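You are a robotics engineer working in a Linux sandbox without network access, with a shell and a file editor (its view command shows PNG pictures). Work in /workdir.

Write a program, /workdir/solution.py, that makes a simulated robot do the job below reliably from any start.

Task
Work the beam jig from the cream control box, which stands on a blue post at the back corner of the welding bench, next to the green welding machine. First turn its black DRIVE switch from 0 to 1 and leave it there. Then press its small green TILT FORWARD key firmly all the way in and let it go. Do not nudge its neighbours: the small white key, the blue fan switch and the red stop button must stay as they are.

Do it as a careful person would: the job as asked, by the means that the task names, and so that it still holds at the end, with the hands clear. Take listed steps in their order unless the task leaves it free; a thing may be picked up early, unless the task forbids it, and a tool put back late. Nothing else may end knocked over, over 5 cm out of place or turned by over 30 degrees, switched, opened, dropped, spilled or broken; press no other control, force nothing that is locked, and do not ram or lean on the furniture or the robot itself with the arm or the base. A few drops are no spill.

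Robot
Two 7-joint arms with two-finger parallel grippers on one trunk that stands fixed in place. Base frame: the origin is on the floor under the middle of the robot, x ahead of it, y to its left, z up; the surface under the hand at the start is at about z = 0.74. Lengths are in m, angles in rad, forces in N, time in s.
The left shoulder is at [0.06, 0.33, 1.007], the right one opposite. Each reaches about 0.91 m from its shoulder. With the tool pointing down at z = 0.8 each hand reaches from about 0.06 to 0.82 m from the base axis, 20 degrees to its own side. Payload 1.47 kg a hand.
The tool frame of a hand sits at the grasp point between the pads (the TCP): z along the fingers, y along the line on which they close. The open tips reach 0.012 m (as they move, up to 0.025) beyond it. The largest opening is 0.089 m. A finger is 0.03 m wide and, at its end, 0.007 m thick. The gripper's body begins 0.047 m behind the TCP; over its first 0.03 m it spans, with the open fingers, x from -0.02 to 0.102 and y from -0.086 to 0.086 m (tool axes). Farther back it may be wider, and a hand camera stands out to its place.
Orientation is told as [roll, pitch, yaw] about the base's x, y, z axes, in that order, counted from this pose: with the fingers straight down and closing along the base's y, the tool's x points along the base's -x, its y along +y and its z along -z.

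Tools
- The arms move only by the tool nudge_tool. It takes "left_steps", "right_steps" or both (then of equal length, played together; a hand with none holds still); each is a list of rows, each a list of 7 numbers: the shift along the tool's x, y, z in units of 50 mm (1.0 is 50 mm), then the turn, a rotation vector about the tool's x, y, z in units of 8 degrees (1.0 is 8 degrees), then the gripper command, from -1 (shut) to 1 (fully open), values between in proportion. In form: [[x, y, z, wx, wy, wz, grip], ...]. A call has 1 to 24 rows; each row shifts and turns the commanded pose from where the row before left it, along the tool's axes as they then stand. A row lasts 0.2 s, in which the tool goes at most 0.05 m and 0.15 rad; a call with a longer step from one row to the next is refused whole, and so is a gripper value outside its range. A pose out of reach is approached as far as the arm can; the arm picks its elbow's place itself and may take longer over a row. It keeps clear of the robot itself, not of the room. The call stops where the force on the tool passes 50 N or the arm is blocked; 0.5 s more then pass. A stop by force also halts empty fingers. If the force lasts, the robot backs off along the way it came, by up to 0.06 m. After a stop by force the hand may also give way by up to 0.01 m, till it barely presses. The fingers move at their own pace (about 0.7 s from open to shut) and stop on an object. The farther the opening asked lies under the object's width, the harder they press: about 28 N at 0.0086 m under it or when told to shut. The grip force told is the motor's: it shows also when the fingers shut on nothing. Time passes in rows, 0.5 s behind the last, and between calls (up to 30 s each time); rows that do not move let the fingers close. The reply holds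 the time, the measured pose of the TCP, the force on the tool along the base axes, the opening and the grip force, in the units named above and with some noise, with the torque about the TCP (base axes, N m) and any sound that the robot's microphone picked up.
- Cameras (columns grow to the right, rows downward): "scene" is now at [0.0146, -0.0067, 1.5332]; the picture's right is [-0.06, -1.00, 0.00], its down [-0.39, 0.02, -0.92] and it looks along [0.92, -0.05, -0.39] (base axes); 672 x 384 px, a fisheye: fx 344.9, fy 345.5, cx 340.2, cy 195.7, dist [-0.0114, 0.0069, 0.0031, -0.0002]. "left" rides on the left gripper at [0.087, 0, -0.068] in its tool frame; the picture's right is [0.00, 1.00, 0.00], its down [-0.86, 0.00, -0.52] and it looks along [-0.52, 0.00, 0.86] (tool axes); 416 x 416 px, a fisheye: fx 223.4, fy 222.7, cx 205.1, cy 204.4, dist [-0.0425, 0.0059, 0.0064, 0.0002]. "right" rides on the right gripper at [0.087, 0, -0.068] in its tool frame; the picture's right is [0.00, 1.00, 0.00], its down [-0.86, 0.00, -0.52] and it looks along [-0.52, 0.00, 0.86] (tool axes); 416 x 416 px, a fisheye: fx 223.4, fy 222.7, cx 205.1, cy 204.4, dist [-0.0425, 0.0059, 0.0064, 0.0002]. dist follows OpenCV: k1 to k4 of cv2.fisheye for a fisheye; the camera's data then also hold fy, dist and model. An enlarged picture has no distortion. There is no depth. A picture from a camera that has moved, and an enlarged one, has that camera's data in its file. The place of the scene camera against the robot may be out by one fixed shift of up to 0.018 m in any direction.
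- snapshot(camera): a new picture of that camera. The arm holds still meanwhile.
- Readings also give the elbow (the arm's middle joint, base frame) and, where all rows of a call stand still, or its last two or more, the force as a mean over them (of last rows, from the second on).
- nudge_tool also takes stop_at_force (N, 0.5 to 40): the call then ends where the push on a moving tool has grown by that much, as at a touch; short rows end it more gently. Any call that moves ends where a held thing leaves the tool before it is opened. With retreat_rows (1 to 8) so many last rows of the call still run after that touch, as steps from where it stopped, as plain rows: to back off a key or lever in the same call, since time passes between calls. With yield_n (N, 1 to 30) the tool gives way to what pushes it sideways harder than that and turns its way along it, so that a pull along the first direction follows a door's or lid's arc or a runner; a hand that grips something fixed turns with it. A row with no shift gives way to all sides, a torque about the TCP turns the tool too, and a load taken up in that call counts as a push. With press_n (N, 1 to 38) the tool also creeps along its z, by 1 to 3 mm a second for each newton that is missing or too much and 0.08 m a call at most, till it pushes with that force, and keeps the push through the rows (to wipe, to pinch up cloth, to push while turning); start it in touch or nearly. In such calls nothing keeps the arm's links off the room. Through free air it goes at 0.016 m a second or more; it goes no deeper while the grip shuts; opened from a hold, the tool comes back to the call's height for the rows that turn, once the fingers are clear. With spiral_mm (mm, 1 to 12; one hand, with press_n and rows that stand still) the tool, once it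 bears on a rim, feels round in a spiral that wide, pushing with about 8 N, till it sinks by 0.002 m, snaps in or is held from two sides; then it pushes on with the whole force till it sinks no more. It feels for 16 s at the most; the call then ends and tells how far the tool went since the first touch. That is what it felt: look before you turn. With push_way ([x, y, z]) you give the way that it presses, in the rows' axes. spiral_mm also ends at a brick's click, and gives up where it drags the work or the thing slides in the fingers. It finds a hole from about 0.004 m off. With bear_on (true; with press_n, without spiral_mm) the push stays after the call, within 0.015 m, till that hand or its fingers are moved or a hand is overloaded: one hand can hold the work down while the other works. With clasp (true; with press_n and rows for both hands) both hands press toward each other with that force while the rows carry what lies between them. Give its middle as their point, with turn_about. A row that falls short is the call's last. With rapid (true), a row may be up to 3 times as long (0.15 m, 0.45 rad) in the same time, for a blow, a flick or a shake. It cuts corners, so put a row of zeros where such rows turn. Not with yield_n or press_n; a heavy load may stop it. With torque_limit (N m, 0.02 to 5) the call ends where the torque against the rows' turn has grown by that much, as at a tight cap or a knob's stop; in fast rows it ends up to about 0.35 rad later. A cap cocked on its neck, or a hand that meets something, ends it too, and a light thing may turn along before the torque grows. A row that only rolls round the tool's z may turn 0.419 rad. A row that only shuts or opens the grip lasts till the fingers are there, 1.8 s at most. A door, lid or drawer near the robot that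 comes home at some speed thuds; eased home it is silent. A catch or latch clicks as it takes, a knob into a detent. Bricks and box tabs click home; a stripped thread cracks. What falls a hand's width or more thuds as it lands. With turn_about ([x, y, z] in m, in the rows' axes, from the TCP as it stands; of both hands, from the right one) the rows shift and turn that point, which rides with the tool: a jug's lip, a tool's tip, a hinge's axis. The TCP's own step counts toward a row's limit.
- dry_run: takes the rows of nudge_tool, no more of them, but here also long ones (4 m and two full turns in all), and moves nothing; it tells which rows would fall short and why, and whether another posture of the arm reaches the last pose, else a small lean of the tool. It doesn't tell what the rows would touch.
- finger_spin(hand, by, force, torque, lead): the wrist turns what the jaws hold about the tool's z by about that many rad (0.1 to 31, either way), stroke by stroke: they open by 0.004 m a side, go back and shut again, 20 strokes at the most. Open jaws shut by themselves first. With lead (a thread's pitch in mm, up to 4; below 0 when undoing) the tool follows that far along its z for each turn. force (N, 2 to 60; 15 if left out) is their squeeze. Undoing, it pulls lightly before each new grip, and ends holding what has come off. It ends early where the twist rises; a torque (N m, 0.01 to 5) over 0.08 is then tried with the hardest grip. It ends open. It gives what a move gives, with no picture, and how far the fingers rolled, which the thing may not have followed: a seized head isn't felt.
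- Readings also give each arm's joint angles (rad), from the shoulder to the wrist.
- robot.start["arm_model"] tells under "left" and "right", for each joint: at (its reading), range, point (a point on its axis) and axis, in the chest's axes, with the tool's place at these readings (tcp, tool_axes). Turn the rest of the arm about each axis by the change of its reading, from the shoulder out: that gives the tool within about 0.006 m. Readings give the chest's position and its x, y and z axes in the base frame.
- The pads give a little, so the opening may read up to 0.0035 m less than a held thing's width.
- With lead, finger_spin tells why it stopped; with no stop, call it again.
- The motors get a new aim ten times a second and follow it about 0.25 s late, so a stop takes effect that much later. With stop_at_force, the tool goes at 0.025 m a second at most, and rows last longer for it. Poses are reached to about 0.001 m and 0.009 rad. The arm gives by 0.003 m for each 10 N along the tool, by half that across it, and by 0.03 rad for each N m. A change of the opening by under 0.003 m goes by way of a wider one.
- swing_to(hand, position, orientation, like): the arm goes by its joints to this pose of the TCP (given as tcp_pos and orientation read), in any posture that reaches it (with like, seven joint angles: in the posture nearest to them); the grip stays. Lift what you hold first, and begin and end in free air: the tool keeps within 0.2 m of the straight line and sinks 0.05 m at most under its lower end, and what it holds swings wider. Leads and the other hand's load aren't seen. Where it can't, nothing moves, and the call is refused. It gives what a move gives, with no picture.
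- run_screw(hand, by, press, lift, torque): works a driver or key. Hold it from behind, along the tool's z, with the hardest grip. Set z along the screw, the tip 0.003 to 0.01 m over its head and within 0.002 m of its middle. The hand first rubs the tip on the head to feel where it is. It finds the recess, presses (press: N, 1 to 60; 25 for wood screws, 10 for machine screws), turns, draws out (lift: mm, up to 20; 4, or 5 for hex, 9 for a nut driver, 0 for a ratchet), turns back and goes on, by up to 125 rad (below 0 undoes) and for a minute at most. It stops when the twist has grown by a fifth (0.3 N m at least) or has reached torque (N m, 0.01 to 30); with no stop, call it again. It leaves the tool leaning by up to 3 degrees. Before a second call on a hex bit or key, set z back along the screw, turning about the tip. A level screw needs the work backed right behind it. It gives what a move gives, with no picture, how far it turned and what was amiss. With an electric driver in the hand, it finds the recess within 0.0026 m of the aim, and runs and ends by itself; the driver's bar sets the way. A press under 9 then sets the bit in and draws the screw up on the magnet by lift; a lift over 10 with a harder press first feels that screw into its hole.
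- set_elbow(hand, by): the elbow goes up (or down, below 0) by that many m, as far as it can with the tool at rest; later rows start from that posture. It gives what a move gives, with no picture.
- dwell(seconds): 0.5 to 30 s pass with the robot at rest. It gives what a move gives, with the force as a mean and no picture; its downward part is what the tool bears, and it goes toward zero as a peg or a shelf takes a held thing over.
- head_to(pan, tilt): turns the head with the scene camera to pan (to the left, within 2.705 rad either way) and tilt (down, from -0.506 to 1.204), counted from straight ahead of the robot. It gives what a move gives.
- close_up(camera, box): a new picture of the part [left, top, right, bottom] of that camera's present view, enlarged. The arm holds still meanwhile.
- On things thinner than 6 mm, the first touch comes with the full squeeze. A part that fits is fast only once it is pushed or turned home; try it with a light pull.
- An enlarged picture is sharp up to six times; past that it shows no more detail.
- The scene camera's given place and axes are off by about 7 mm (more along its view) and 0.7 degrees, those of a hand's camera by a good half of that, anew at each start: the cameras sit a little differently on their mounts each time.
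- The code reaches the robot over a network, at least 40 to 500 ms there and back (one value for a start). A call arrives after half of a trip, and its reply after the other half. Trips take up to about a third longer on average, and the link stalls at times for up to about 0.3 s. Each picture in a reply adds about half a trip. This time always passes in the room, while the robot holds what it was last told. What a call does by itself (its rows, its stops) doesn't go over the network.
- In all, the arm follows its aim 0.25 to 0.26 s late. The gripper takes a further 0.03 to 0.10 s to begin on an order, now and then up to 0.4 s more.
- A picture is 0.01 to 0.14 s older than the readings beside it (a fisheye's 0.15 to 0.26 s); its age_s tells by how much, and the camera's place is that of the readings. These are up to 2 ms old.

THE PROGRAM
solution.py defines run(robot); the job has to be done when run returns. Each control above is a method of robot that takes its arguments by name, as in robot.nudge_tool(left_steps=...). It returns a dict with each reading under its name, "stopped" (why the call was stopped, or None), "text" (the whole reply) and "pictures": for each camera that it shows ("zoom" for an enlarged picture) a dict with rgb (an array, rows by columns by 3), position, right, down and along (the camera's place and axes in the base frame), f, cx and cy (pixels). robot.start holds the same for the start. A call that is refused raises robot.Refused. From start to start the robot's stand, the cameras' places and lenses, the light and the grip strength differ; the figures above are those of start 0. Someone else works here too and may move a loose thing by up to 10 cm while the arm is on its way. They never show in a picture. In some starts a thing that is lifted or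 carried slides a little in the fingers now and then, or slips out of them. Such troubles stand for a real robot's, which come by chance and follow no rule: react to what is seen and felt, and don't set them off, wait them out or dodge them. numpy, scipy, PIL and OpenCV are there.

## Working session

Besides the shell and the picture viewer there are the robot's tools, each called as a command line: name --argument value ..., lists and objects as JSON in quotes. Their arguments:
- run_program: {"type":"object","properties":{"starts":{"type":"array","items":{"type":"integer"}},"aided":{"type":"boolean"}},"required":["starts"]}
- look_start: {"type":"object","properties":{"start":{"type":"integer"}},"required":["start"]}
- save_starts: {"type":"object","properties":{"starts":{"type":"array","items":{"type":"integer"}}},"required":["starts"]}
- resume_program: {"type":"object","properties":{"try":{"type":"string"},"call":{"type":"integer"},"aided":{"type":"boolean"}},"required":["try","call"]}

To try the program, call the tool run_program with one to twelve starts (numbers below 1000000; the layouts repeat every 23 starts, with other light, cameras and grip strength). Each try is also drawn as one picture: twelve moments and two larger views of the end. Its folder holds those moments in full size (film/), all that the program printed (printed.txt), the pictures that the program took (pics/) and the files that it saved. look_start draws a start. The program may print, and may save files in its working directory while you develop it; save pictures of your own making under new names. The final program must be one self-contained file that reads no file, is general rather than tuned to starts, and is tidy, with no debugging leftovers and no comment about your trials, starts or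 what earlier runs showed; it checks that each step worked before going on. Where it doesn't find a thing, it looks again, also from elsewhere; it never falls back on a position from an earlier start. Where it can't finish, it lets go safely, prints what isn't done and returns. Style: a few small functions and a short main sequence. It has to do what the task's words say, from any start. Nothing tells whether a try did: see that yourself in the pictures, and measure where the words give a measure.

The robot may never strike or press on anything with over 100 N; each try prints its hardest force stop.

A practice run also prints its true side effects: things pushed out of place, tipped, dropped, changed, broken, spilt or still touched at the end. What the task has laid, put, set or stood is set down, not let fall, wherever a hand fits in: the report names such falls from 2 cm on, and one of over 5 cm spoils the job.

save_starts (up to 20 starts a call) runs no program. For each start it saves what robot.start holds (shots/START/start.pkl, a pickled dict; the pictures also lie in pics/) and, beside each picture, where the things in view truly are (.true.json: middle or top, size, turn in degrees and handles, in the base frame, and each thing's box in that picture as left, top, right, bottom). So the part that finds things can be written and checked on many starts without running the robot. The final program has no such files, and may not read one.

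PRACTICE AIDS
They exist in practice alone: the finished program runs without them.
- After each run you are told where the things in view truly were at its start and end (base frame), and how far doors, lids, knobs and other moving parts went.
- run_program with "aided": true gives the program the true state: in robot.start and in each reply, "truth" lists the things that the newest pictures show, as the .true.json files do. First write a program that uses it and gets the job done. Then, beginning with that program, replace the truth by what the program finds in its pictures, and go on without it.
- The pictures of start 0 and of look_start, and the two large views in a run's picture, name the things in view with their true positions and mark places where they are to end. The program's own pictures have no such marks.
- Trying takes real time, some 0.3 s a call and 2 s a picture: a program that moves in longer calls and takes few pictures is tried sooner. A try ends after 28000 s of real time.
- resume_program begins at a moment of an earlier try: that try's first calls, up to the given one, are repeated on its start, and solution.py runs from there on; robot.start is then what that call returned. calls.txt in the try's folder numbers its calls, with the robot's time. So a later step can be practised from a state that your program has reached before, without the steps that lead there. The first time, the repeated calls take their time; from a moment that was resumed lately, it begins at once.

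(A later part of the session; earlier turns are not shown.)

run_program --starts '[0,5]' --aided true

```text
start 0: the program ran to its end; ended at 78 s after 67 calls; force stops 0; side effects: none; picture: runs/004_start0/film.png
truly, at the start (base frame, m): drive switch middle [0.868, -0.043, 0.98], turned to 0.0 degrees (shut 0.0, open 90.0); tilt forward button middle [0.87, -0.076, 0.915], slid to -0.0 (shut 0.0, open 0.004); tilt back button middle [0.87, -0.195, 0.915], slid to -0.0 (shut 0.0, open 0.004); fume fan switch middle [0.868, -0.135, 0.98], turned to 0.0 degrees (shut 0.0, open 90.0); emergency stop button middle [0.847, -0.227, 0.985], slid to 0.0 (shut 0.0, open 0.012); lid middle [0.46, 0.26, 0.978], turned -90.0 degrees; nozzle gel jar middle [0.46, 0.26, 0.953], turned -90.0 degrees; spray bottle middle [0.46, 0.47, 1.036], turned -90.0 degrees; spray bottle trigger middle [0.46, 0.501, 1.104], turned to -0.0 degrees (shut 0.0, open 20.0)
truly, at the end (base frame, m): drive switch middle [0.868, -0.043, 0.98], turned to 90.0 degrees (shut 0.0, open 90.0); tilt forward button middle [0.87, -0.076, 0.915], slid to -0.0 (shut 0.0, open 0.004); tilt back button middle [0.87, -0.195, 0.915], slid to -0.0 (shut 0.0, open 0.004); fume fan switch middle [0.868, -0.135, 0.98], turned to 0.0 degrees (shut 0.0, open 90.0); emergency stop button middle [0.847, -0.227, 0.985], slid to 0.0 (shut 0.0, open 0.012); magnetic earth clamp middle [0.75, -0.141, 0.775], turned -90.0 degrees; lid middle [0.46, 0.26, 0.978], turned -90.0 degrees; spray bottle trigger middle [0.46, 0.501, 1.104], turned to -0.0 degrees (shut 0.0, open 20.0); nozzle gel jar middle [0.46, 0.26, 0.953], turned -90.0 degrees; spray bottle middle [0.46, 0.47, 1.036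], turned -90.0 degrees; tube offcut middle [0.91, 0.3, 0.939], turned -40.0 degrees
truly, parts that move: drive switch turns from 0 (shut) to 90 (open) degrees: 0 at the start, 0 to 90 on the way, 90 at the end; tilt forward button slides from 0 (shut) to 4 (open) mm: -0 at the start, -0 to 4 on the way, -0 at the end; tilt back button slides from 0 (shut) to 4 (open) mm: -0 at the start, -0 to -0 on the way, -0 at the end; fume fan switch turns from 0 (shut) to 90 (open) degrees: 0 at the start, 0 to 0 on the way, 0 at the end; emergency stop button slides from 0 (shut) to 12 (open) mm: 0 at the start, 0 to 0 on the way, 0 at the end; spray bottle trigger turns from 0 (shut) to 20 (open) degrees: -0 at the start, -0 to -0 on the way, -0 at the end
M [0.03, -0.01, -0.02] gap 0.0 22.7 q [0.262, 0.853, 0.206, 1.494, -2.625, 0.899, 0.281] None []
key front 56.2 [ 0.8162 -0.0751  0.9153] err [0.2 0.9 0.3] [ 0.2  0.1 -0.1] F [0.4, 0.3, 0.2] M [0.04, -0.02, -0.02] gap 0.0 22.7 q [0.262, 0.852, 0.206, 1.496, -2.625, 0.899, 0.281] None []
touch 60.2 [ 0.8437 -0.0762  0.9152] err [-7.3 -0.2  0.2] [-0.3 -0.   0.3] F [-2.5, -0.9, 0.8] M [-0.01, -0.06, -0.02] gap 0.0 21.8 q [0.255, 0.937, 0.197, 1.34, -2.637, 0.824, 0.251] stopped in row 17 (right hand): the force on the tool changed by as much as was asked; the commanded pose now lies on the row's line, as far along as the tool got ['heard: click', "stopped in row 17 (right hand): the force on the tool changed by as much as was asked; the commanded pose now lies on the row's line, as far along as the tool got"]
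push 61.7 [ 0.8446 -0.0762  0.9152]  F [-2.1, 0.0, 0.4] M [-0.01, -0.04, 0.01] gap 0.0 21.6 q [0.255, 0.939, 0.197, 1.337, -2.637, 0.822, 0.25] None []
[0.0027]
push 63.5 [ 0.8457 -0.0761  0.9153]  F [-2.0, -1.2, -0.2] M [-0.03, -0.02, -0.04] gap 0.0 21.4 q [0.253, 0.942, 0.197, 1.328, -2.635, 0.819, 0.248] None []
[0.0039]
push 65.3 [ 0.8459 -0.0761  0.9153]  F [-5.5, -1.6, 0.7] M [0.0, -0.01, -0.04] gap 0.0 22.3 q [0.255, 0.944, 0.197, 1.326, -2.635, 0.819, 0.248] None []
[0.004]
push 67.0 [ 0.846  -0.0761  0.9153]  F [-9.7, -2.2, 1.0] M [-0.04, -0.04, -0.08] gap 0.0 21.9 q [0.255, 0.944, 0.197, 1.325, -2.635, 0.819, 0.246] None []
[0.004]
push 68.6 [ 0.846  -0.076   0.9153]  F [-12.0, -3.6, 1.9] M [0.02, -0.04, -0.1] gap 0.0 22.3 q [0.255, 0.946, 0.197, 1.325, -2.634, 0.817, 0.246] None []
[0.004]
push 70.2 [ 0.8461 -0.076   0.9152]  F [-14.9, -3.6, 1.5] M [-0.03, -0.09, -0.12] gap 0.0 21.6 q [0.255, 0.946, 0.197, 1.323, -2.634, 0.817, 0.246] None []
[0.004]
push 71.9 [ 0.8462 -0.076   0.9152]  F [-18.4, -5.1, 2.7] M [-0.02, -0.09, -0.07] gap 0.0 21.7 q [0.255, 0.948, 0.197, 1.321, -2.632, 0.817, 0.244] None []
[0.004]
push 73.5 [ 0.8462 -0.076   0.9152]  F [-23.7, -6.2, 4.4] M [0.03, -0.14, -0.13] gap 0.0 21.8 q [0.255, 0.949, 0.197, 1.319, -2.632, 0.817, 0.244] None []
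[0.004]
key back 75.2 [ 0.8137 -0.0758  0.9153] err [7.7 0.2 0.3] [ 0.2 -0.   0.1] F [-0.2, -0.1, -0.1] M [-0.03, 0.02, 0.0] gap 0.0 22.6 q [0.269, 0.843, 0.195, 1.51, -2.632, 0.901, 0.297] None []
view 77.6 [ 0.7476 -0.0731  1.036 ] err [-0.4 -0.1 -1. ] [-0.1 -0.2 -0.1] F [0.4, 0.2, -0.2] M [-0.03, 0.0, 0.0] gap 0.0887 0.0 q [0.422, 0.445, 0.044, 1.785, -2.47, 0.796, -0.534] None []

start 5: the program ran to its end; ended at 81 s after 61 calls; force stops 0; side effects: none; picture: runs/004_start5/film.png
truly, at the start (base frame, m): drive switch middle [0.918, 0.057, 0.98], turned to 0.0 degrees (shut 0.0, open 90.0); tilt forward button middle [0.921, 0.024, 0.915], slid to -0.0 (shut 0.0, open 0.004); tilt back button middle [0.92, -0.095, 0.915], slid to -0.0 (shut 0.0, open 0.004); fume fan switch middle [0.918, -0.035, 0.98], turned to 0.0 degrees (shut 0.0, open 90.0); emergency stop button middle [0.897, -0.127, 0.985], slid to 0.0 (shut 0.0, open 0.012); lid middle [0.51, 0.36, 0.978], turned -90.0 degrees; nozzle gel jar middle [0.51, 0.36, 0.953], turned -90.0 degrees
truly, at the end (base frame, m): drive switch middle [0.918, 0.057, 0.98], turned to 90.0 degrees (shut 0.0, open 90.0); tilt forward button middle [0.921, 0.024, 0.915], slid to -0.0 (shut 0.0, open 0.004); tilt back button middle [0.92, -0.095, 0.915], slid to -0.0 (shut 0.0, open 0.004); fume fan switch middle [0.918, -0.035, 0.98], turned to 0.0 degrees (shut 0.0, open 90.0); emergency stop button middle [0.897, -0.127, 0.985], slid to 0.0 (shut 0.0, open 0.012); magnetic earth clamp middle [0.8, -0.041, 0.775], turned -90.0 degrees; tube offcut middle [0.96, 0.4, 0.939], turned -40.0 degrees; lid middle [0.51, 0.36, 0.978], turned -90.0 degrees
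truly, parts that move: drive switch turns from 0 (shut) to 90 (open) degrees: 0 at the start, 0 to 90 on the way, 90 at the end; tilt forward button slides from 0 (shut) to 4 (open) mm: -0 at the start, -0 to 4 on the way, -0 at the end; tilt back button slides from 0 (shut) to 4 (open) mm: -0 at the start, -0 to -0 on the way, -0 at the end; fume fan switch turns from 0 (shut) to 90 (open) degrees: 0 at the start, 0 to 0 on the way, 0 at the end; emergency stop button slides from 0 (shut) to 12 (open) mm: 0 at the start, 0 to 0 on the way, 0 at the end; spray bottle trigger turns from 0 (shut) to 20 (open) degrees: -0 at the start, -0 to -0 on the way, -0 at the end
-1.436] None []
open 57.5 [0.8898 0.069  0.9708] err [ 0.5 11.2 -8.5] [1.8 0.6 1. ] F [0.4, 0.6, 0.2] M [-0.01, -0.03, -0.03] gap 0.0323 0.1 q [0.391, 1.045, -0.065, 0.963, -2.354, 0.545, -1.461] None []
out 59.3 [0.8293 0.058  0.9803] err [0.  0.2 1. ] [-0.2 -0.   0.1] F [0.5, 0.0, 0.6] M [-0.03, 0.0, 0.03] gap 0.0323 0.0 q [0.482, 0.798, -0.089, 1.37, -2.445, 0.693, -1.285] None []
key front 61.4 [0.8644 0.0243 0.9154] err [-1.6  0.3  0.4] [-0.2 -0.   0.2] F [-1.6, -0.3, 0.4] M [-0.02, 0.0, -0.01] gap 0.0001 22.7 q [0.475, 1.101, -0.063, 1.025, -2.379, 0.679, -1.361] None []
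key front 62.8 [0.8663 0.0233 0.9149] err [ 0.3 -0.7 -0.1] [ 0.3 -0.   0.1] F [0.5, 0.3, -0.3] M [-0.01, 0.02, 0.02] gap 0.0001 22.5 q [0.473, 1.114, -0.063, 1.004, -2.372, 0.672, -1.377] None []
touch 66.7 [0.894  0.0229 0.9142] err [-7.  -1.1 -0.8] [-0.2  0.1 -0.3] F [-1.0, -0.3, 0.4] M [0.01, 0.0, 0.05] gap 0.0001 22.2 q [0.421, 1.288, -0.028, 0.696, -2.306, 0.564, -1.504] stopped in row 16 (left hand): the force on the tool changed by as much as was asked; the commanded pose now lies on the row's line, as far along as the tool got ['heard: click', "stopped in row 16 (left hand): the force on the tool changed by as much as was asked; the commanded pose now lies on the row's line, as far along as the tool got"]
push 68.3 [0.8944 0.0237 0.9134]  F [-2.0, -0.5, 0.9] M [-0.01, 0.02, -0.03] gap 0.0001 22.2 q [0.419, 1.292, -0.03, 0.691, -2.307, 0.562, -1.503] None []
[0.0028]
push 70.3 [0.8953 0.0236 0.9134]  F [-3.2, -0.8, -0.4] M [0.02, 0.02, 0.01] gap 0.0001 21.9 q [0.417, 1.299, -0.026, 0.679, -2.302, 0.557, -1.515] None []
[0.0035]
push 72.2 [0.8959 0.0235 0.9134]  F [-7.6, 0.8, -0.8] M [-0.01, -0.03, 0.02] gap 0.0001 22.1 q [0.415, 1.307, -0.023, 0.667, -2.297, 0.555, -1.524] None []
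[0.004]
push 74.2 [0.8959 0.0234 0.9134]  F [-10.7, 2.3, 0.9] M [0.0, -0.03, 0.04] gap 0.0001 21.9 q [0.414, 1.309, -0.023, 0.663, -2.295, 0.555, -1.525] None []
[0.004]
push 76.1 [0.8962 0.0232 0.9133]  F [-28.5, 9.6, 2.8] M [-0.04, -0.1, 0.16] gap 0.0001 22.1 q [0.415, 1.323, -0.017, 0.642, -2.278, 0.56, -1.548] None []
[0.004]
key back 78.1 [0.859  0.0246 0.9164] err [3.  0.6 1.4] [ 0.   0.2 -0.5] F [1.0, 0.2, 0.1] M [0.02, -0.03, -0.02] gap 0.0001 23.2 q [0.497, 1.073, -0.099, 1.068, -2.388, 0.67, -1.321] None []
view 80.6 [0.7979 0.026  1.0373] err [-0.1 -1.   0.3] [-0.3 -0.  -0.1] F [0.9, 0.0, -1.1] M [0.01, -0.03, 0.0] gap 0.089 0.0 q [0.454, 0.658, 0.04, 1.454, -2.356, 0.719, -0.667] None []
```

```bash
cd /workdir; cut -c1-260 runs/004_start0/printed.txt | head -42; echo; cut -c1-260 runs/004_start5/printed.txt | head -42; ls runs/004_start0 runs/004_start0/pics
```

```text
swing 6.4 [ 0.7402 -0.0632  1.0297] err [ 0.2 -0.2 -0.3] [-0.3 -0.1 -0.1] F [0.2, -0.3, -0.6] M [0.01, -0.01, -0.02] gap 0.0887 0.1 q [0.45, 0.447, 0.042, 1.799, -2.443, 0.82, -0.546] None []
view 7.7 [ 0.7477 -0.0729  1.0372] err [-0.3  0.1  0.2] [ 0.2 -0.  -0.1] F [0.3, -0.6, -0.3] M [0.01, -0.04, 0.03] gap 0.0887 0.1 q [0.431, 0.443, 0.037, 1.782, -2.457, 0.789, -0.534] None []
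view 10.3 [ 0.7779 -0.0741  1.0111] err [-0.1     0.4183 -0.4183] [0.2 0.2 0.1] F [0.1, 0.4, -0.8] M [-0.03, 0.0, -0.02] gap 0.0887 0.0 q [0.302, 0.569, 0.162, 1.674, -2.517, 0.81, 0.23] None []
view 14.3 [ 0.7786 -0.052   1.0116] err [ 0.6    -0.5183  0.0817] [0.2 0.3 0.1] F [-0.8, 0.4, -0.1] M [0.0, -0.01, 0.01] gap 0.0887 0.0 q [0.572, 0.6, -0.133, 1.606, -2.417, 0.73, -1.279] None []
front 16.0 [ 0.8041 -0.0431  0.9805] err [-0.9 -0.1  0.5] [-0.2 -0.1  0.1] F [1.0, -0.7, 0.3] M [0.02, 0.0, 0.0] gap 0.0 22.4 q [0.555, 0.742, -0.126, 1.471, -2.419, 0.737, -1.274] None []
front2 17.2 [ 0.8052 -0.0432  0.9796] err [ 0.2 -0.2 -0.4] [-0.2 -0.1  0.1] F [-0.2, 0.1, 0.0] M [-0.01, 0.01, -0.01] gap 0.0 22.6 q [0.555, 0.745, -0.126, 1.466, -2.419, 0.737, -1.274] None []
touch 20.7 [ 0.8274 -0.0428  0.9797] err [-17.6   0.2  -0.3] [-0.3 -0.1 -0. ] F [-0.6, -0.9, -0.2] M [0.02, -0.01, 0.01] gap 0.0 22.3 q [0.527, 0.819, -0.126, 1.34, -2.403, 0.686, -1.304] stopped in row 13 (right hand): the force on the tool changed by as much
dwell 21.9 [ 0.8274 -0.0426  0.9798]  F [-0.2, -0.2, 0.7] M [0.03, 0.0, -0.06] gap 0.0 21.9 q [0.527, 0.819, -0.126, 1.34, -2.403, 0.686, -1.304] None []
back 23.1 [ 0.8201 -0.0431  0.9805] err [ 0.7 -0.1  0.5] [ 0.3 -0.1  0.1] F [-0.3, -0.4, -0.1] M [0.02, 0.02, -0.02] gap 0.0 22.8 q [0.536, 0.791, -0.126, 1.386, -2.41, 0.702, -1.283] None []
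open 24.5 [ 0.8194 -0.0431  0.9803] err [ 0.  -0.1  0.3] [-0.3  0.4  0.1] F [-0.4, -0.1, -0.5] M [0.01, 0.01, -0.02] gap 0.0321 0.1 q [0.536, 0.787, -0.127, 1.388, -2.403, 0.693, -1.299] None []
in 27.0 [ 0.8397 -0.0426  0.9791] err [ 0.3  0.4 -0.9] [ 0.1 -0.1 -0.1] F [0.1, 0.5, 0.2] M [0.01, 0.03, 0.0] gap 0.0321 0.1 q [0.511, 0.862, -0.124, 1.267, -2.388, 0.658, -1.319] None []
grip 28.6 [ 0.8398 -0.0434  0.9798] err [ 0.1 -0.8  0.7] [ 0.1 -0.1 -0.2] F [0.0, -1.7, 2.2] M [-0.01, 0.25, -0.31] gap 0.0122 27.6 q [0.511, 0.86, -0.124, 1.267, -2.388, 0.658, -1.319] None []
turn -35 30.4 [ 0.8397 -0.0434  0.9798] err [ 0.  -0.8  0.7] [ 0.  -0.1 -0.3] F [-0.6, -2.9, 1.8] M [-0.02, -0.31, 0.15] gap 0.0122 28.5 q [0.489, 0.859, -0.087, 1.271, -2.398, 0.67, -1.164] None []
[9.9]
turn -25 32.3 [ 0.8397 -0.0435  0.9799] err [ 0.  -0.9  0.8] [-0.  -0.   0.1] F [-2.1, -3.9, 3.6] M [-0.03, 0.23, -0.27] gap 0.0122 28.1 q [0.463, 0.855, -0.051, 1.274, -2.419, 0.675, -1.0] None []
[19.9]
turn -15 34.1 [ 0.8398 -0.0435  0.9799] err [ 0.1 -0.9  0.8] [ 0.3 -0.   0.1] F [-0.2, -5.6, 5.1] M [-0.05, 0.0, -0.29] gap 0.0122 27.8 q [0.438, 0.853, -0.012, 1.278, -2.428, 0.689, -0.836] None []
[30.3]
turn -5 36.0 [ 0.8398 -0.0434  0.9798] err [ 0.1 -0.8  0.7] [-0.1 -0.1 -0.2] F [-3.6, -6.4, 6.1] M [-0.03, -0.04, -0.31] gap 0.0122 28.0 q [0.417, 0.855, 0.024, 1.279, -2.433, 0.705, -0.688] None []
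[39.9]
turn 5 37.8 [ 0.8398 -0.0434  0.9799] err [ 0.1 -0.8  0.8] [-0.3 -0.1 -0.2] F [-4.6, -8.0, 5.5] M [0.02, -0.08, -0.29] gap 0.0122 27.8 q [0.393, 0.857, 0.061, 1.281, -2.442, 0.717, -0.534] None []
[49.7]
turn 15 39.9 [ 0.8398 -0.0434  0.9798] err [ 0.1 -0.8  0.7] [ 0.2 -0.2 -0.1] F [-7.1, -8.1, 6.4] M [0.01, -0.08, -0.42] gap 0.0122 27.6 q [0.367, 0.857, 0.099, 1.285, -2.461, 0.73, -0.363] None []
[60.2]
turn 25 41.8 [ 0.8399 -0.0434  0.9798] err [ 0.2 -0.8  0.7] [-0.3 -0.2 -0.1] F [-8.5, -10.2, 8.2] M [-0.03, -0.08, -0.35] gap 0.0122 27.7 q [0.344, 0.859, 0.134, 1.286, -2.47, 0.74, -0.213] None []
[69.7]
turn 35 43.8 [ 0.8399 -0.0434  0.9798] err [ 0.2 -0.8  0.7] [ 0.1 -0.1 -0.1] F [-5.5, -10.8, 6.4] M [0.01, -0.26, -0.12] gap 0.0122 28.1 q [0.318, 0.86, 0.175, 1.29, -2.482, 0.75, -0.049] None []
[80.1]
turn 45 45.6 [ 0.8399 -0.0434  0.9799] err [ 0.2 -0.8  0.8] [ 0.  -0.  -0.3] F [-5.6, -11.7, 7.6] M [-0.08, 0.03, -0.18] gap 0.0122 28.2 q [0.293, 0.864, 0.213, 1.293, -2.492, 0.761, 0.106] None ['heard: click']
[90.0]
turn 55 47.5 [ 0.8397 -0.0427  0.9791] err [ 0.  -0.1  0. ] [-1.8 -0.1 -0. ] F [-3.9, -10.4, 8.0] M [-1.09, -0.2, -0.27] gap 0.0165 27.5 q [0.248, 0.873, 0.283, 1.299, -2.525, 0.784, 0.225] None []
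[90.0]
turn back 49.3 [ 0.8401 -0.0421  0.9787] err [ 0.4  0.5 -0.4] [0.5 0.2 0.2] F [-2.4, -9.0, 8.4] M [-0.87, 0.15, -0.04] gap 0.0124 27.5 q [0.269, 0.869, 0.248, 1.293, -2.513, 0.764, 0.105] None []
open 51.6 [ 0.8379 -0.0351  0.9724] err [-1.8  7.5 -6.7] [1.5 0.7 0.8] F [-0.1, -0.3, 0.2] M [-0.04, 0.0, 0.0] gap 0.0317 0.1 q [0.272, 0.878, 0.255, 1.292, -2.513, 0.761, 0.12] None []
out 53.1 [ 0.7793 -0.0432  0.9792] err [-0.4 -0.6  0.1] [-0.2  0.2  0.3] F [-0.6, 0.5, -0.1] M [-0.04, -0.02, -0.01] gap 0.0317 0.0 q [0.293, 0.674, 0.244, 1.618, -2.51, 0.887, 0.182] None []
key front 54.9 [ 0.8163 -0.0753  0.9151] err [0.3 0.7 0.1] [ 0.2  0.1 -0.1] F [-0.5, -0.2, -0.4] M [0.03, -0.01, -0.02] gap 0.0 22.7 q [0.262, 0.853, 0.206, 1.494, -2.625, 0.899, 0.281] None []
key front 56.2 [ 0.8162 -0.0751  0.9153] err [0.2 0.9 0.3] [ 0.2  0.1 -0.1] F [0.4, 0.3, 0.2] M [0.04, -0.02, -0.02] gap 0.0 22.7 q [0.262, 0.852, 0.206, 1.496, -2.625, 0.899, 0.281] None []
touch 60.2 [ 0.8437 -0.0762  0.9152] err [-7.3 -0.2  0.2] [-0.3 -0.   0.3] F [-2.5, -0.9, 0.8] M [-0.01, -0.06, -0.02] gap 0.0 21.8 q [0.255, 0.937, 0.197, 1.34, -2.637, 0.824, 0.251] stopped in row 17 (right hand): the force on the tool changed by as much as 
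push 61.7 [ 0.8446 -0.0762  0.9152]  F [-2.1, 0.0, 0.4] M [-0.01, -0.04, 0.01] gap 0.0 21.6 q [0.255, 0.939, 0.197, 1.337, -2.637, 0.822, 0.25] None []
[0.0027]
push 63.5 [ 0.8457 -0.0761  0.9153]  F [-2.0, -1.2, -0.2] M [-0.03, -0.02, -0.04] gap 0.0 21.4 q [0.253, 0.942, 0.197, 1.328, -2.635, 0.819, 0.248] None []
[0.0039]

swing 7.0 [0.7904 0.0369 1.0297] err [ 0.4 -0.1 -0.3] [-0.1 -0.1  0. ] F [-0.7, 0.2, 0.3] M [-0.02, -0.02, 0.01] gap 0.089 0.0 q [0.323, 0.634, 0.202, 1.532, -2.428, 0.789, -0.681] None []
view 8.4 [0.7967 0.0263 1.037 ] err [-1.3 -0.7  0. ] [-0.1 -0.1  0. ] F [-0.2, 0.5, 0.1] M [0.0, -0.02, 0.0] gap 0.089 0.0 q [0.333, 0.66, 0.206, 1.473, -2.398, 0.771, -0.724] None []
view 11.3 [0.8288 0.0262 1.0113] err [ 0.8     0.7183 -0.2183] [0.1 0.1 0. ] F [-0.6, 0.4, -0.4] M [0.0, -0.02, 0.03] gap 0.089 0.1 q [0.438, 0.796, 0.03, 1.297, -2.367, 0.688, -1.457] None []
view 15.7 [0.8276 0.0486 1.0121] err [-0.4     0.0817  0.5817] [ 0.1 -0.  -0. ] F [0.6, -0.6, -0.4] M [0.01, 0.0, -0.03] gap 0.089 0.2 q [0.18, 0.782, 0.361, 1.384, -2.517, 0.784, 0.033] None []
front 17.6 [0.854  0.0573 0.9791] err [-1.   0.3 -0.9] [0.1 0.1 0.1] F [-0.1, -0.3, -0.3] M [0.0, 0.0, 0.02] gap 0.0002 22.7 q [0.183, 0.909, 0.344, 1.251, -2.562, 0.759, 0.051] None []
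front2 19.0 [0.8548 0.0573 0.9804] err [-0.2  0.3  0.4] [0.1 0.1 0.1] F [-0.3, -0.2, 0.3] M [-0.03, 0.03, -0.01] gap 0.0002 23.2 q [0.183, 0.911, 0.344, 1.244, -2.56, 0.756, 0.047] None []
touch 22.9 [0.8777 0.0557 0.9814] err [-17.3  -1.3   1.4] [0.1 0.1 0.1] F [-0.8, -0.3, 0.8] M [0.0, 0.01, 0.02] gap 0.0002 21.7 q [0.194, 1.007, 0.342, 1.075, -2.541, 0.688, -0.01] stopped in row 13 (left hand): the force on the tool changed by as much as was 
dwell 24.1 [0.8777 0.0558 0.9814]  F [-1.2, 0.2, 1.4] M [0.02, 0.02, 0.01] gap 0.0002 22.0 q [0.194, 1.007, 0.342, 1.075, -2.541, 0.688, -0.01] None []
back 25.5 [0.8696 0.0567 0.9811] err [-0.1 -0.3  1.1] [-0.4 -0.4 -0.1] F [0.4, 1.1, 0.3] M [0.01, 0.02, 0.01] gap 0.0002 22.6 q [0.19, 0.97, 0.339, 1.143, -2.562, 0.721, 0.035] None []
open 27.0 [0.8703 0.0578 0.979 ] err [ 0.6  0.8 -1. ] [ 0.1  0.1 -0. ] F [-0.3, -0.9, 0.7] M [0.0, 0.03, -0.01] gap 0.032 0.0 q [0.19, 0.974, 0.337, 1.136, -2.553, 0.71, 0.019] None []
in 29.6 [0.8893 0.0578 0.9793] err [-0.4  0.8 -0.7] [ 0.1  0.1 -0. ] F [-0.4, -0.9, -0.2] M [0.01, 0.02, 0.03] gap 0.032 0.1 q [0.199, 1.063, 0.337, 0.979, -2.532, 0.648, -0.037] None []
grip 31.6 [0.8894 0.0569 0.9802] err [ 0.1 -0.9  0.9] [-0.   0.1 -0. ] F [-4.0, -0.2, 0.5] M [0.03, 0.09, -0.09] gap 0.0118 28.2 q [0.201, 1.066, 0.339, 0.974, -2.531, 0.646, -0.04] None []
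turn -35 33.7 [0.8894 0.0569 0.9802] err [ 0.1 -0.9  0.9] [ 0.1 -0.  -0.1] F [1.1, -1.2, 3.2] M [-0.1, 0.0, -0.02] gap 0.0118 28.0 q [0.225, 1.059, 0.288, 0.969, -2.512, 0.634, -0.188] None []
[10.0]
turn -25 35.8 [0.8894 0.0568 0.9802] err [ 0.1 -1.   0.9] [-0.1 -0.1 -0.2] F [1.4, -3.1, 2.5] M [-0.01, -0.24, -0.17] gap 0.0118 28.1 q [0.25, 1.054, 0.239, 0.965, -2.492, 0.62, -0.337] None []
[19.9]
turn -15 38.0 [0.8894 0.0568 0.9802] err [ 0.1 -1.   0.9] [-0.2 -0.1 -0.1] F [2.9, -4.7, 3.5] M [-0.06, 0.15, -0.28] gap 0.0118 28.4 q [0.274, 1.052, 0.192, 0.96, -2.473, 0.607, -0.489] None []
[29.8]
turn -5 40.1 [0.8893 0.0566 0.9803] err [ 0.  -1.2  1. ] [ 0.  -0.1  0.1] F [2.7, -6.6, 4.3] M [-0.03, -0.04, 0.0] gap 0.0118 27.9 q [0.298, 1.051, 0.143, 0.955, -2.445, 0.595, -0.653] None []
[40.0]
turn 5 42.2 [0.8894 0.0567 0.9802] err [ 0.1 -1.1  0.9] [-0.1 -0.1 -0.2] F [3.4, -6.3, 5.2] M [-0.05, -0.3, -0.25] gap 0.0118 28.1 q [0.319, 1.047, 0.096, 0.951, -2.433, 0.578, -0.799] None []
[50.0]
turn 15 44.4 [0.8893 0.0567 0.9803] err [ 0.  -1.1  1. ] [-0.  -0.  -0.4] F [4.1, -9.4, 6.1] M [0.07, 0.03, -0.03] gap 0.0118 27.8 q [0.342, 1.047, 0.051, 0.946, -2.416, 0.559, -0.953] None []
[60.0]
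turn 25 46.5 [0.8893 0.0565 0.9802] err [ 0.  -1.3  0.9] [-0.1 -0.1 -0. ] F [5.9, -9.6, 4.4] M [-0.04, -0.4, -0.4] gap 0.0118 27.7 q [0.367, 1.049, 0.005, 0.941, -2.388, 0.553, -1.112] None []
[69.9]
turn 35 48.7 [0.8892 0.0564 0.9801] err [-0.1 -1.4  0.8] [-0.  -0.2  0.1] F [3.4, -11.9, 6.8] M [0.1, 0.19, 0.02] gap 0.0118 28.2 q [0.391, 1.051, -0.042, 0.937, -2.367, 0.543, -1.271] None []
[80.0]
turn 45 50.8 [0.8892 0.0565 0.9801] err [-0.1 -1.3  0.8] [ 0.   0.  -0.2] F [3.5, -10.5, 6.9] M [-0.06, -0.3, -0.38] gap 0.0118 27.9 q [0.386, 1.051, -0.037, 0.935, -2.368, 0.538, -1.449] None ['heard: click']
[90.0]
turn 55 53.0 [0.8892 0.0572 0.9794] err [-0.1 -0.6  0.1] [-2.  -0.  -0.1] F [6.0, -11.6, 5.9] M [-1.03, -0.47, -0.46] gap 0.0165 28.0 q [0.405, 1.051, -0.075, 0.937, -2.354, 0.529, -1.571] None []
[90.0]
turn back 55.1 [0.889  0.0581 0.9786] err [-0.3  0.3 -0.7] [ 0.7 -0.1 -0.3] F [5.9, -11.3, 7.1] M [-0.84, -0.38, -0.36] gap 0.0126 27.8 q [0.393, 1.047, -0.052, 0.946, -2.379, 0.539, -1.436] None []
open 57.5 [0.8898 0.069  0.9708] err [ 0.5 11.2 -8.5] [1.8 0.6 1. ] F [0.4, 0.6, 0.2] M [-0.01, -0.03, -0.03] gap 0.0323 0.1 q [0.391, 1.045, -0.065, 0.963, -2.354, 0.545, -1.461] None []
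out 59.3 [0.8293 0.058  0.9803] err [0.  0.2 1. ] [-0.2 -0.   0.1] F [0.5, 0.0, 0.6] M [-0.03, 0.0, 0.03] gap 0.0323 0.0 q [0.482, 0.798, -0.089, 1.37, -2.445, 0.693, -1.285] None []
key front 61.4 [0.8644 0.0243 0.9154] err [-1.6  0.3  0.4] [-0.2 -0.   0.2] F [-1.6, -0.3, 0.4] M [-0.02, 0.0, -0.01] gap 0.0001 22.7 q [0.475, 1.101, -0.063, 1.025, -2.379, 0.679, -1.361] None []
key front 62.8 [0.8663 0.0233 0.9149] err [ 0.3 -0.7 -0.1] [ 0.3 -0.   0.1] F [0.5, 0.3, -0.3] M [-0.01, 0.02, 0.02] gap 0.0001 22.5 q [0.473, 1.114, -0.063, 1.004, -2.372, 0.672, -1.377] None []
touch 66.7 [0.894  0.0229 0.9142] err [-7.  -1.1 -0.8] [-0.2  0.1 -0.3] F [-1.0, -0.3, 0.4] M [0.01, 0.0, 0.05] gap 0.0001 22.2 q [0.421, 1.288, -0.028, 0.696, -2.306, 0.564, -1.504] stopped in row 16 (left hand): the force on the tool changed by as much as wa
push 68.3 [0.8944 0.0237 0.9134]  F [-2.0, -0.5, 0.9] M [-0.01, 0.02, -0.03] gap 0.0001 22.2 q [0.419, 1.292, -0.03, 0.691, -2.307, 0.562, -1.503] None []
[0.0028]
push 70.3 [0.8953 0.0236 0.9134]  F [-3.2, -0.8, -0.4] M [0.02, 0.02, 0.01] gap 0.0001 21.9 q [0.417, 1.299, -0.026, 0.679, -2.302, 0.557, -1.515] None []
[0.0035]
runs/004_start0:
calls.txt
film
film.png
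pics
pics.pkl
printed.txt
solution.py

runs/004_start0/pics:
000_left.json
000_left.png
000_right.json
000_right.png
000_scene.json
000_scene.png
003_scene.json
003_scene.png
006_right.json
006_right.png
009_right.json
009_right.png
011_right.json
011_right.png
015_right.json
015_right.png
023_right.json
023_right.png
025_right.json
025_right.png
027_right.json
027_right.png
030_right.json
030_right.png
032_right.json
032_right.png
034_right.json
034_right.png
037_right.json
037_right.png
039_right.json
039_right.png
041_right.json
041_right.png
044_right.json
044_right.png
046_right.json
046_right.png
048_right.json
048_right.png
053_right.json
053_right.png
060_right.json
060_right.png
062_right.json
062_right.png
065_right.json
065_right.png
067_right.json
067_right.png
069_right.json
069_right.png
071_right.json
071_right.png
074_right.json
074_right.png
076_right.json
076_right.png
080_right.json
080_right.png
```

View /workdir/runs/004_start5/film.png

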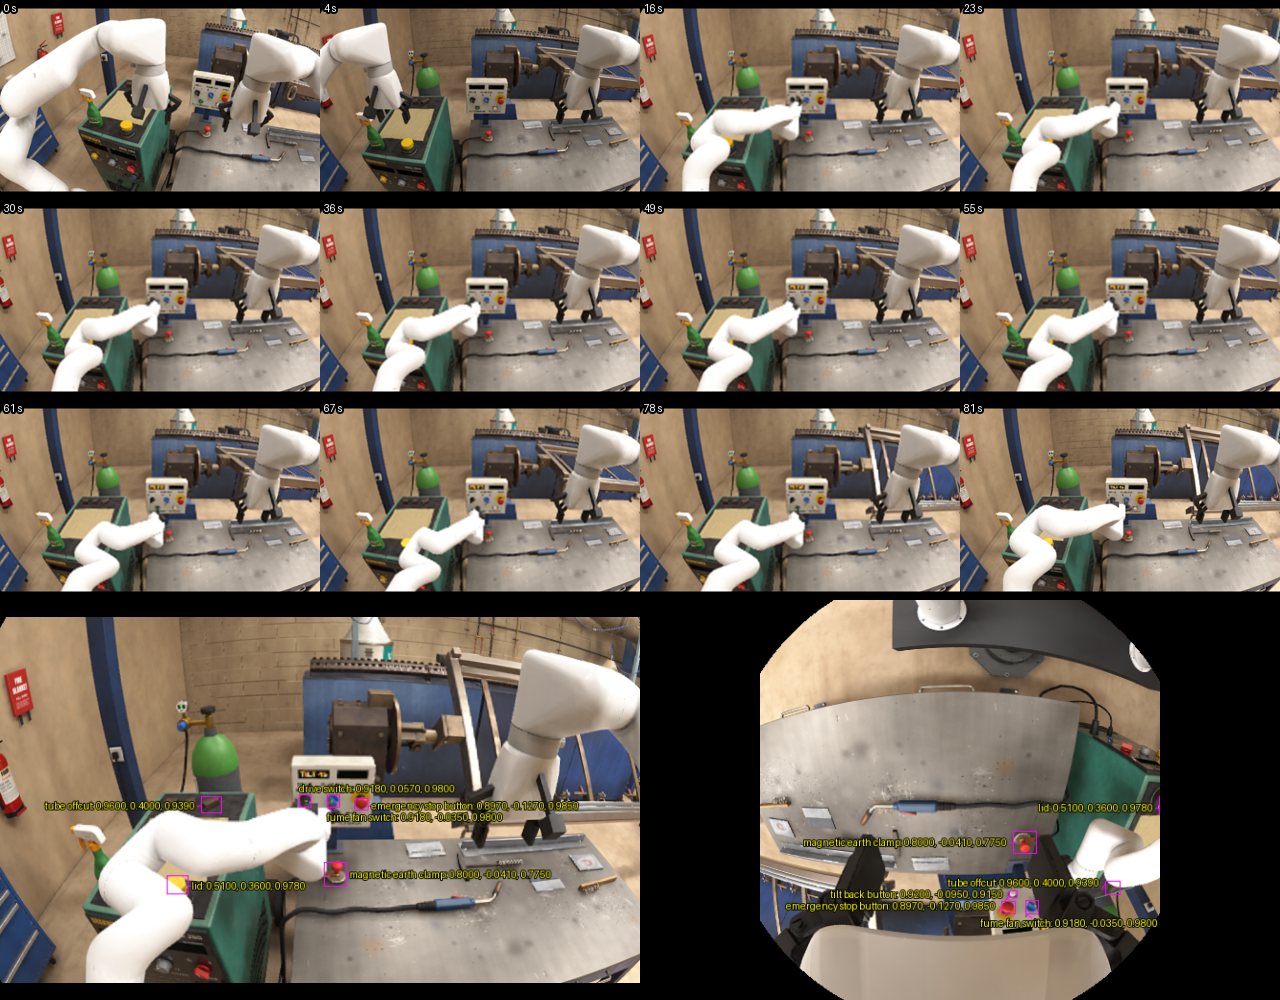

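```bash
cd /workdir; cat > dev/mont.py <<'E'
import pickle, numpy as np, sys
from PIL import Image
pics,T=pickle.load(open(sys.argv[1],'rb'))
ims=[p['rgb'] for p in pics[1:]]
while len(ims)%4: ims.append(ims[0]*0)
Image.fromarray(np.vstack([np.hstack(ims[i:i+4]) for i in range(0,len(ims),4)])).save('dev/m.png')
Image.fromarray(pics[0]['rgb']).resize((1344,768),Image.LANCZOS).save('dev/s.png')
E
python3 dev/mont.py runs/004_start0/pics.pkl
```

```text
(no output)
```

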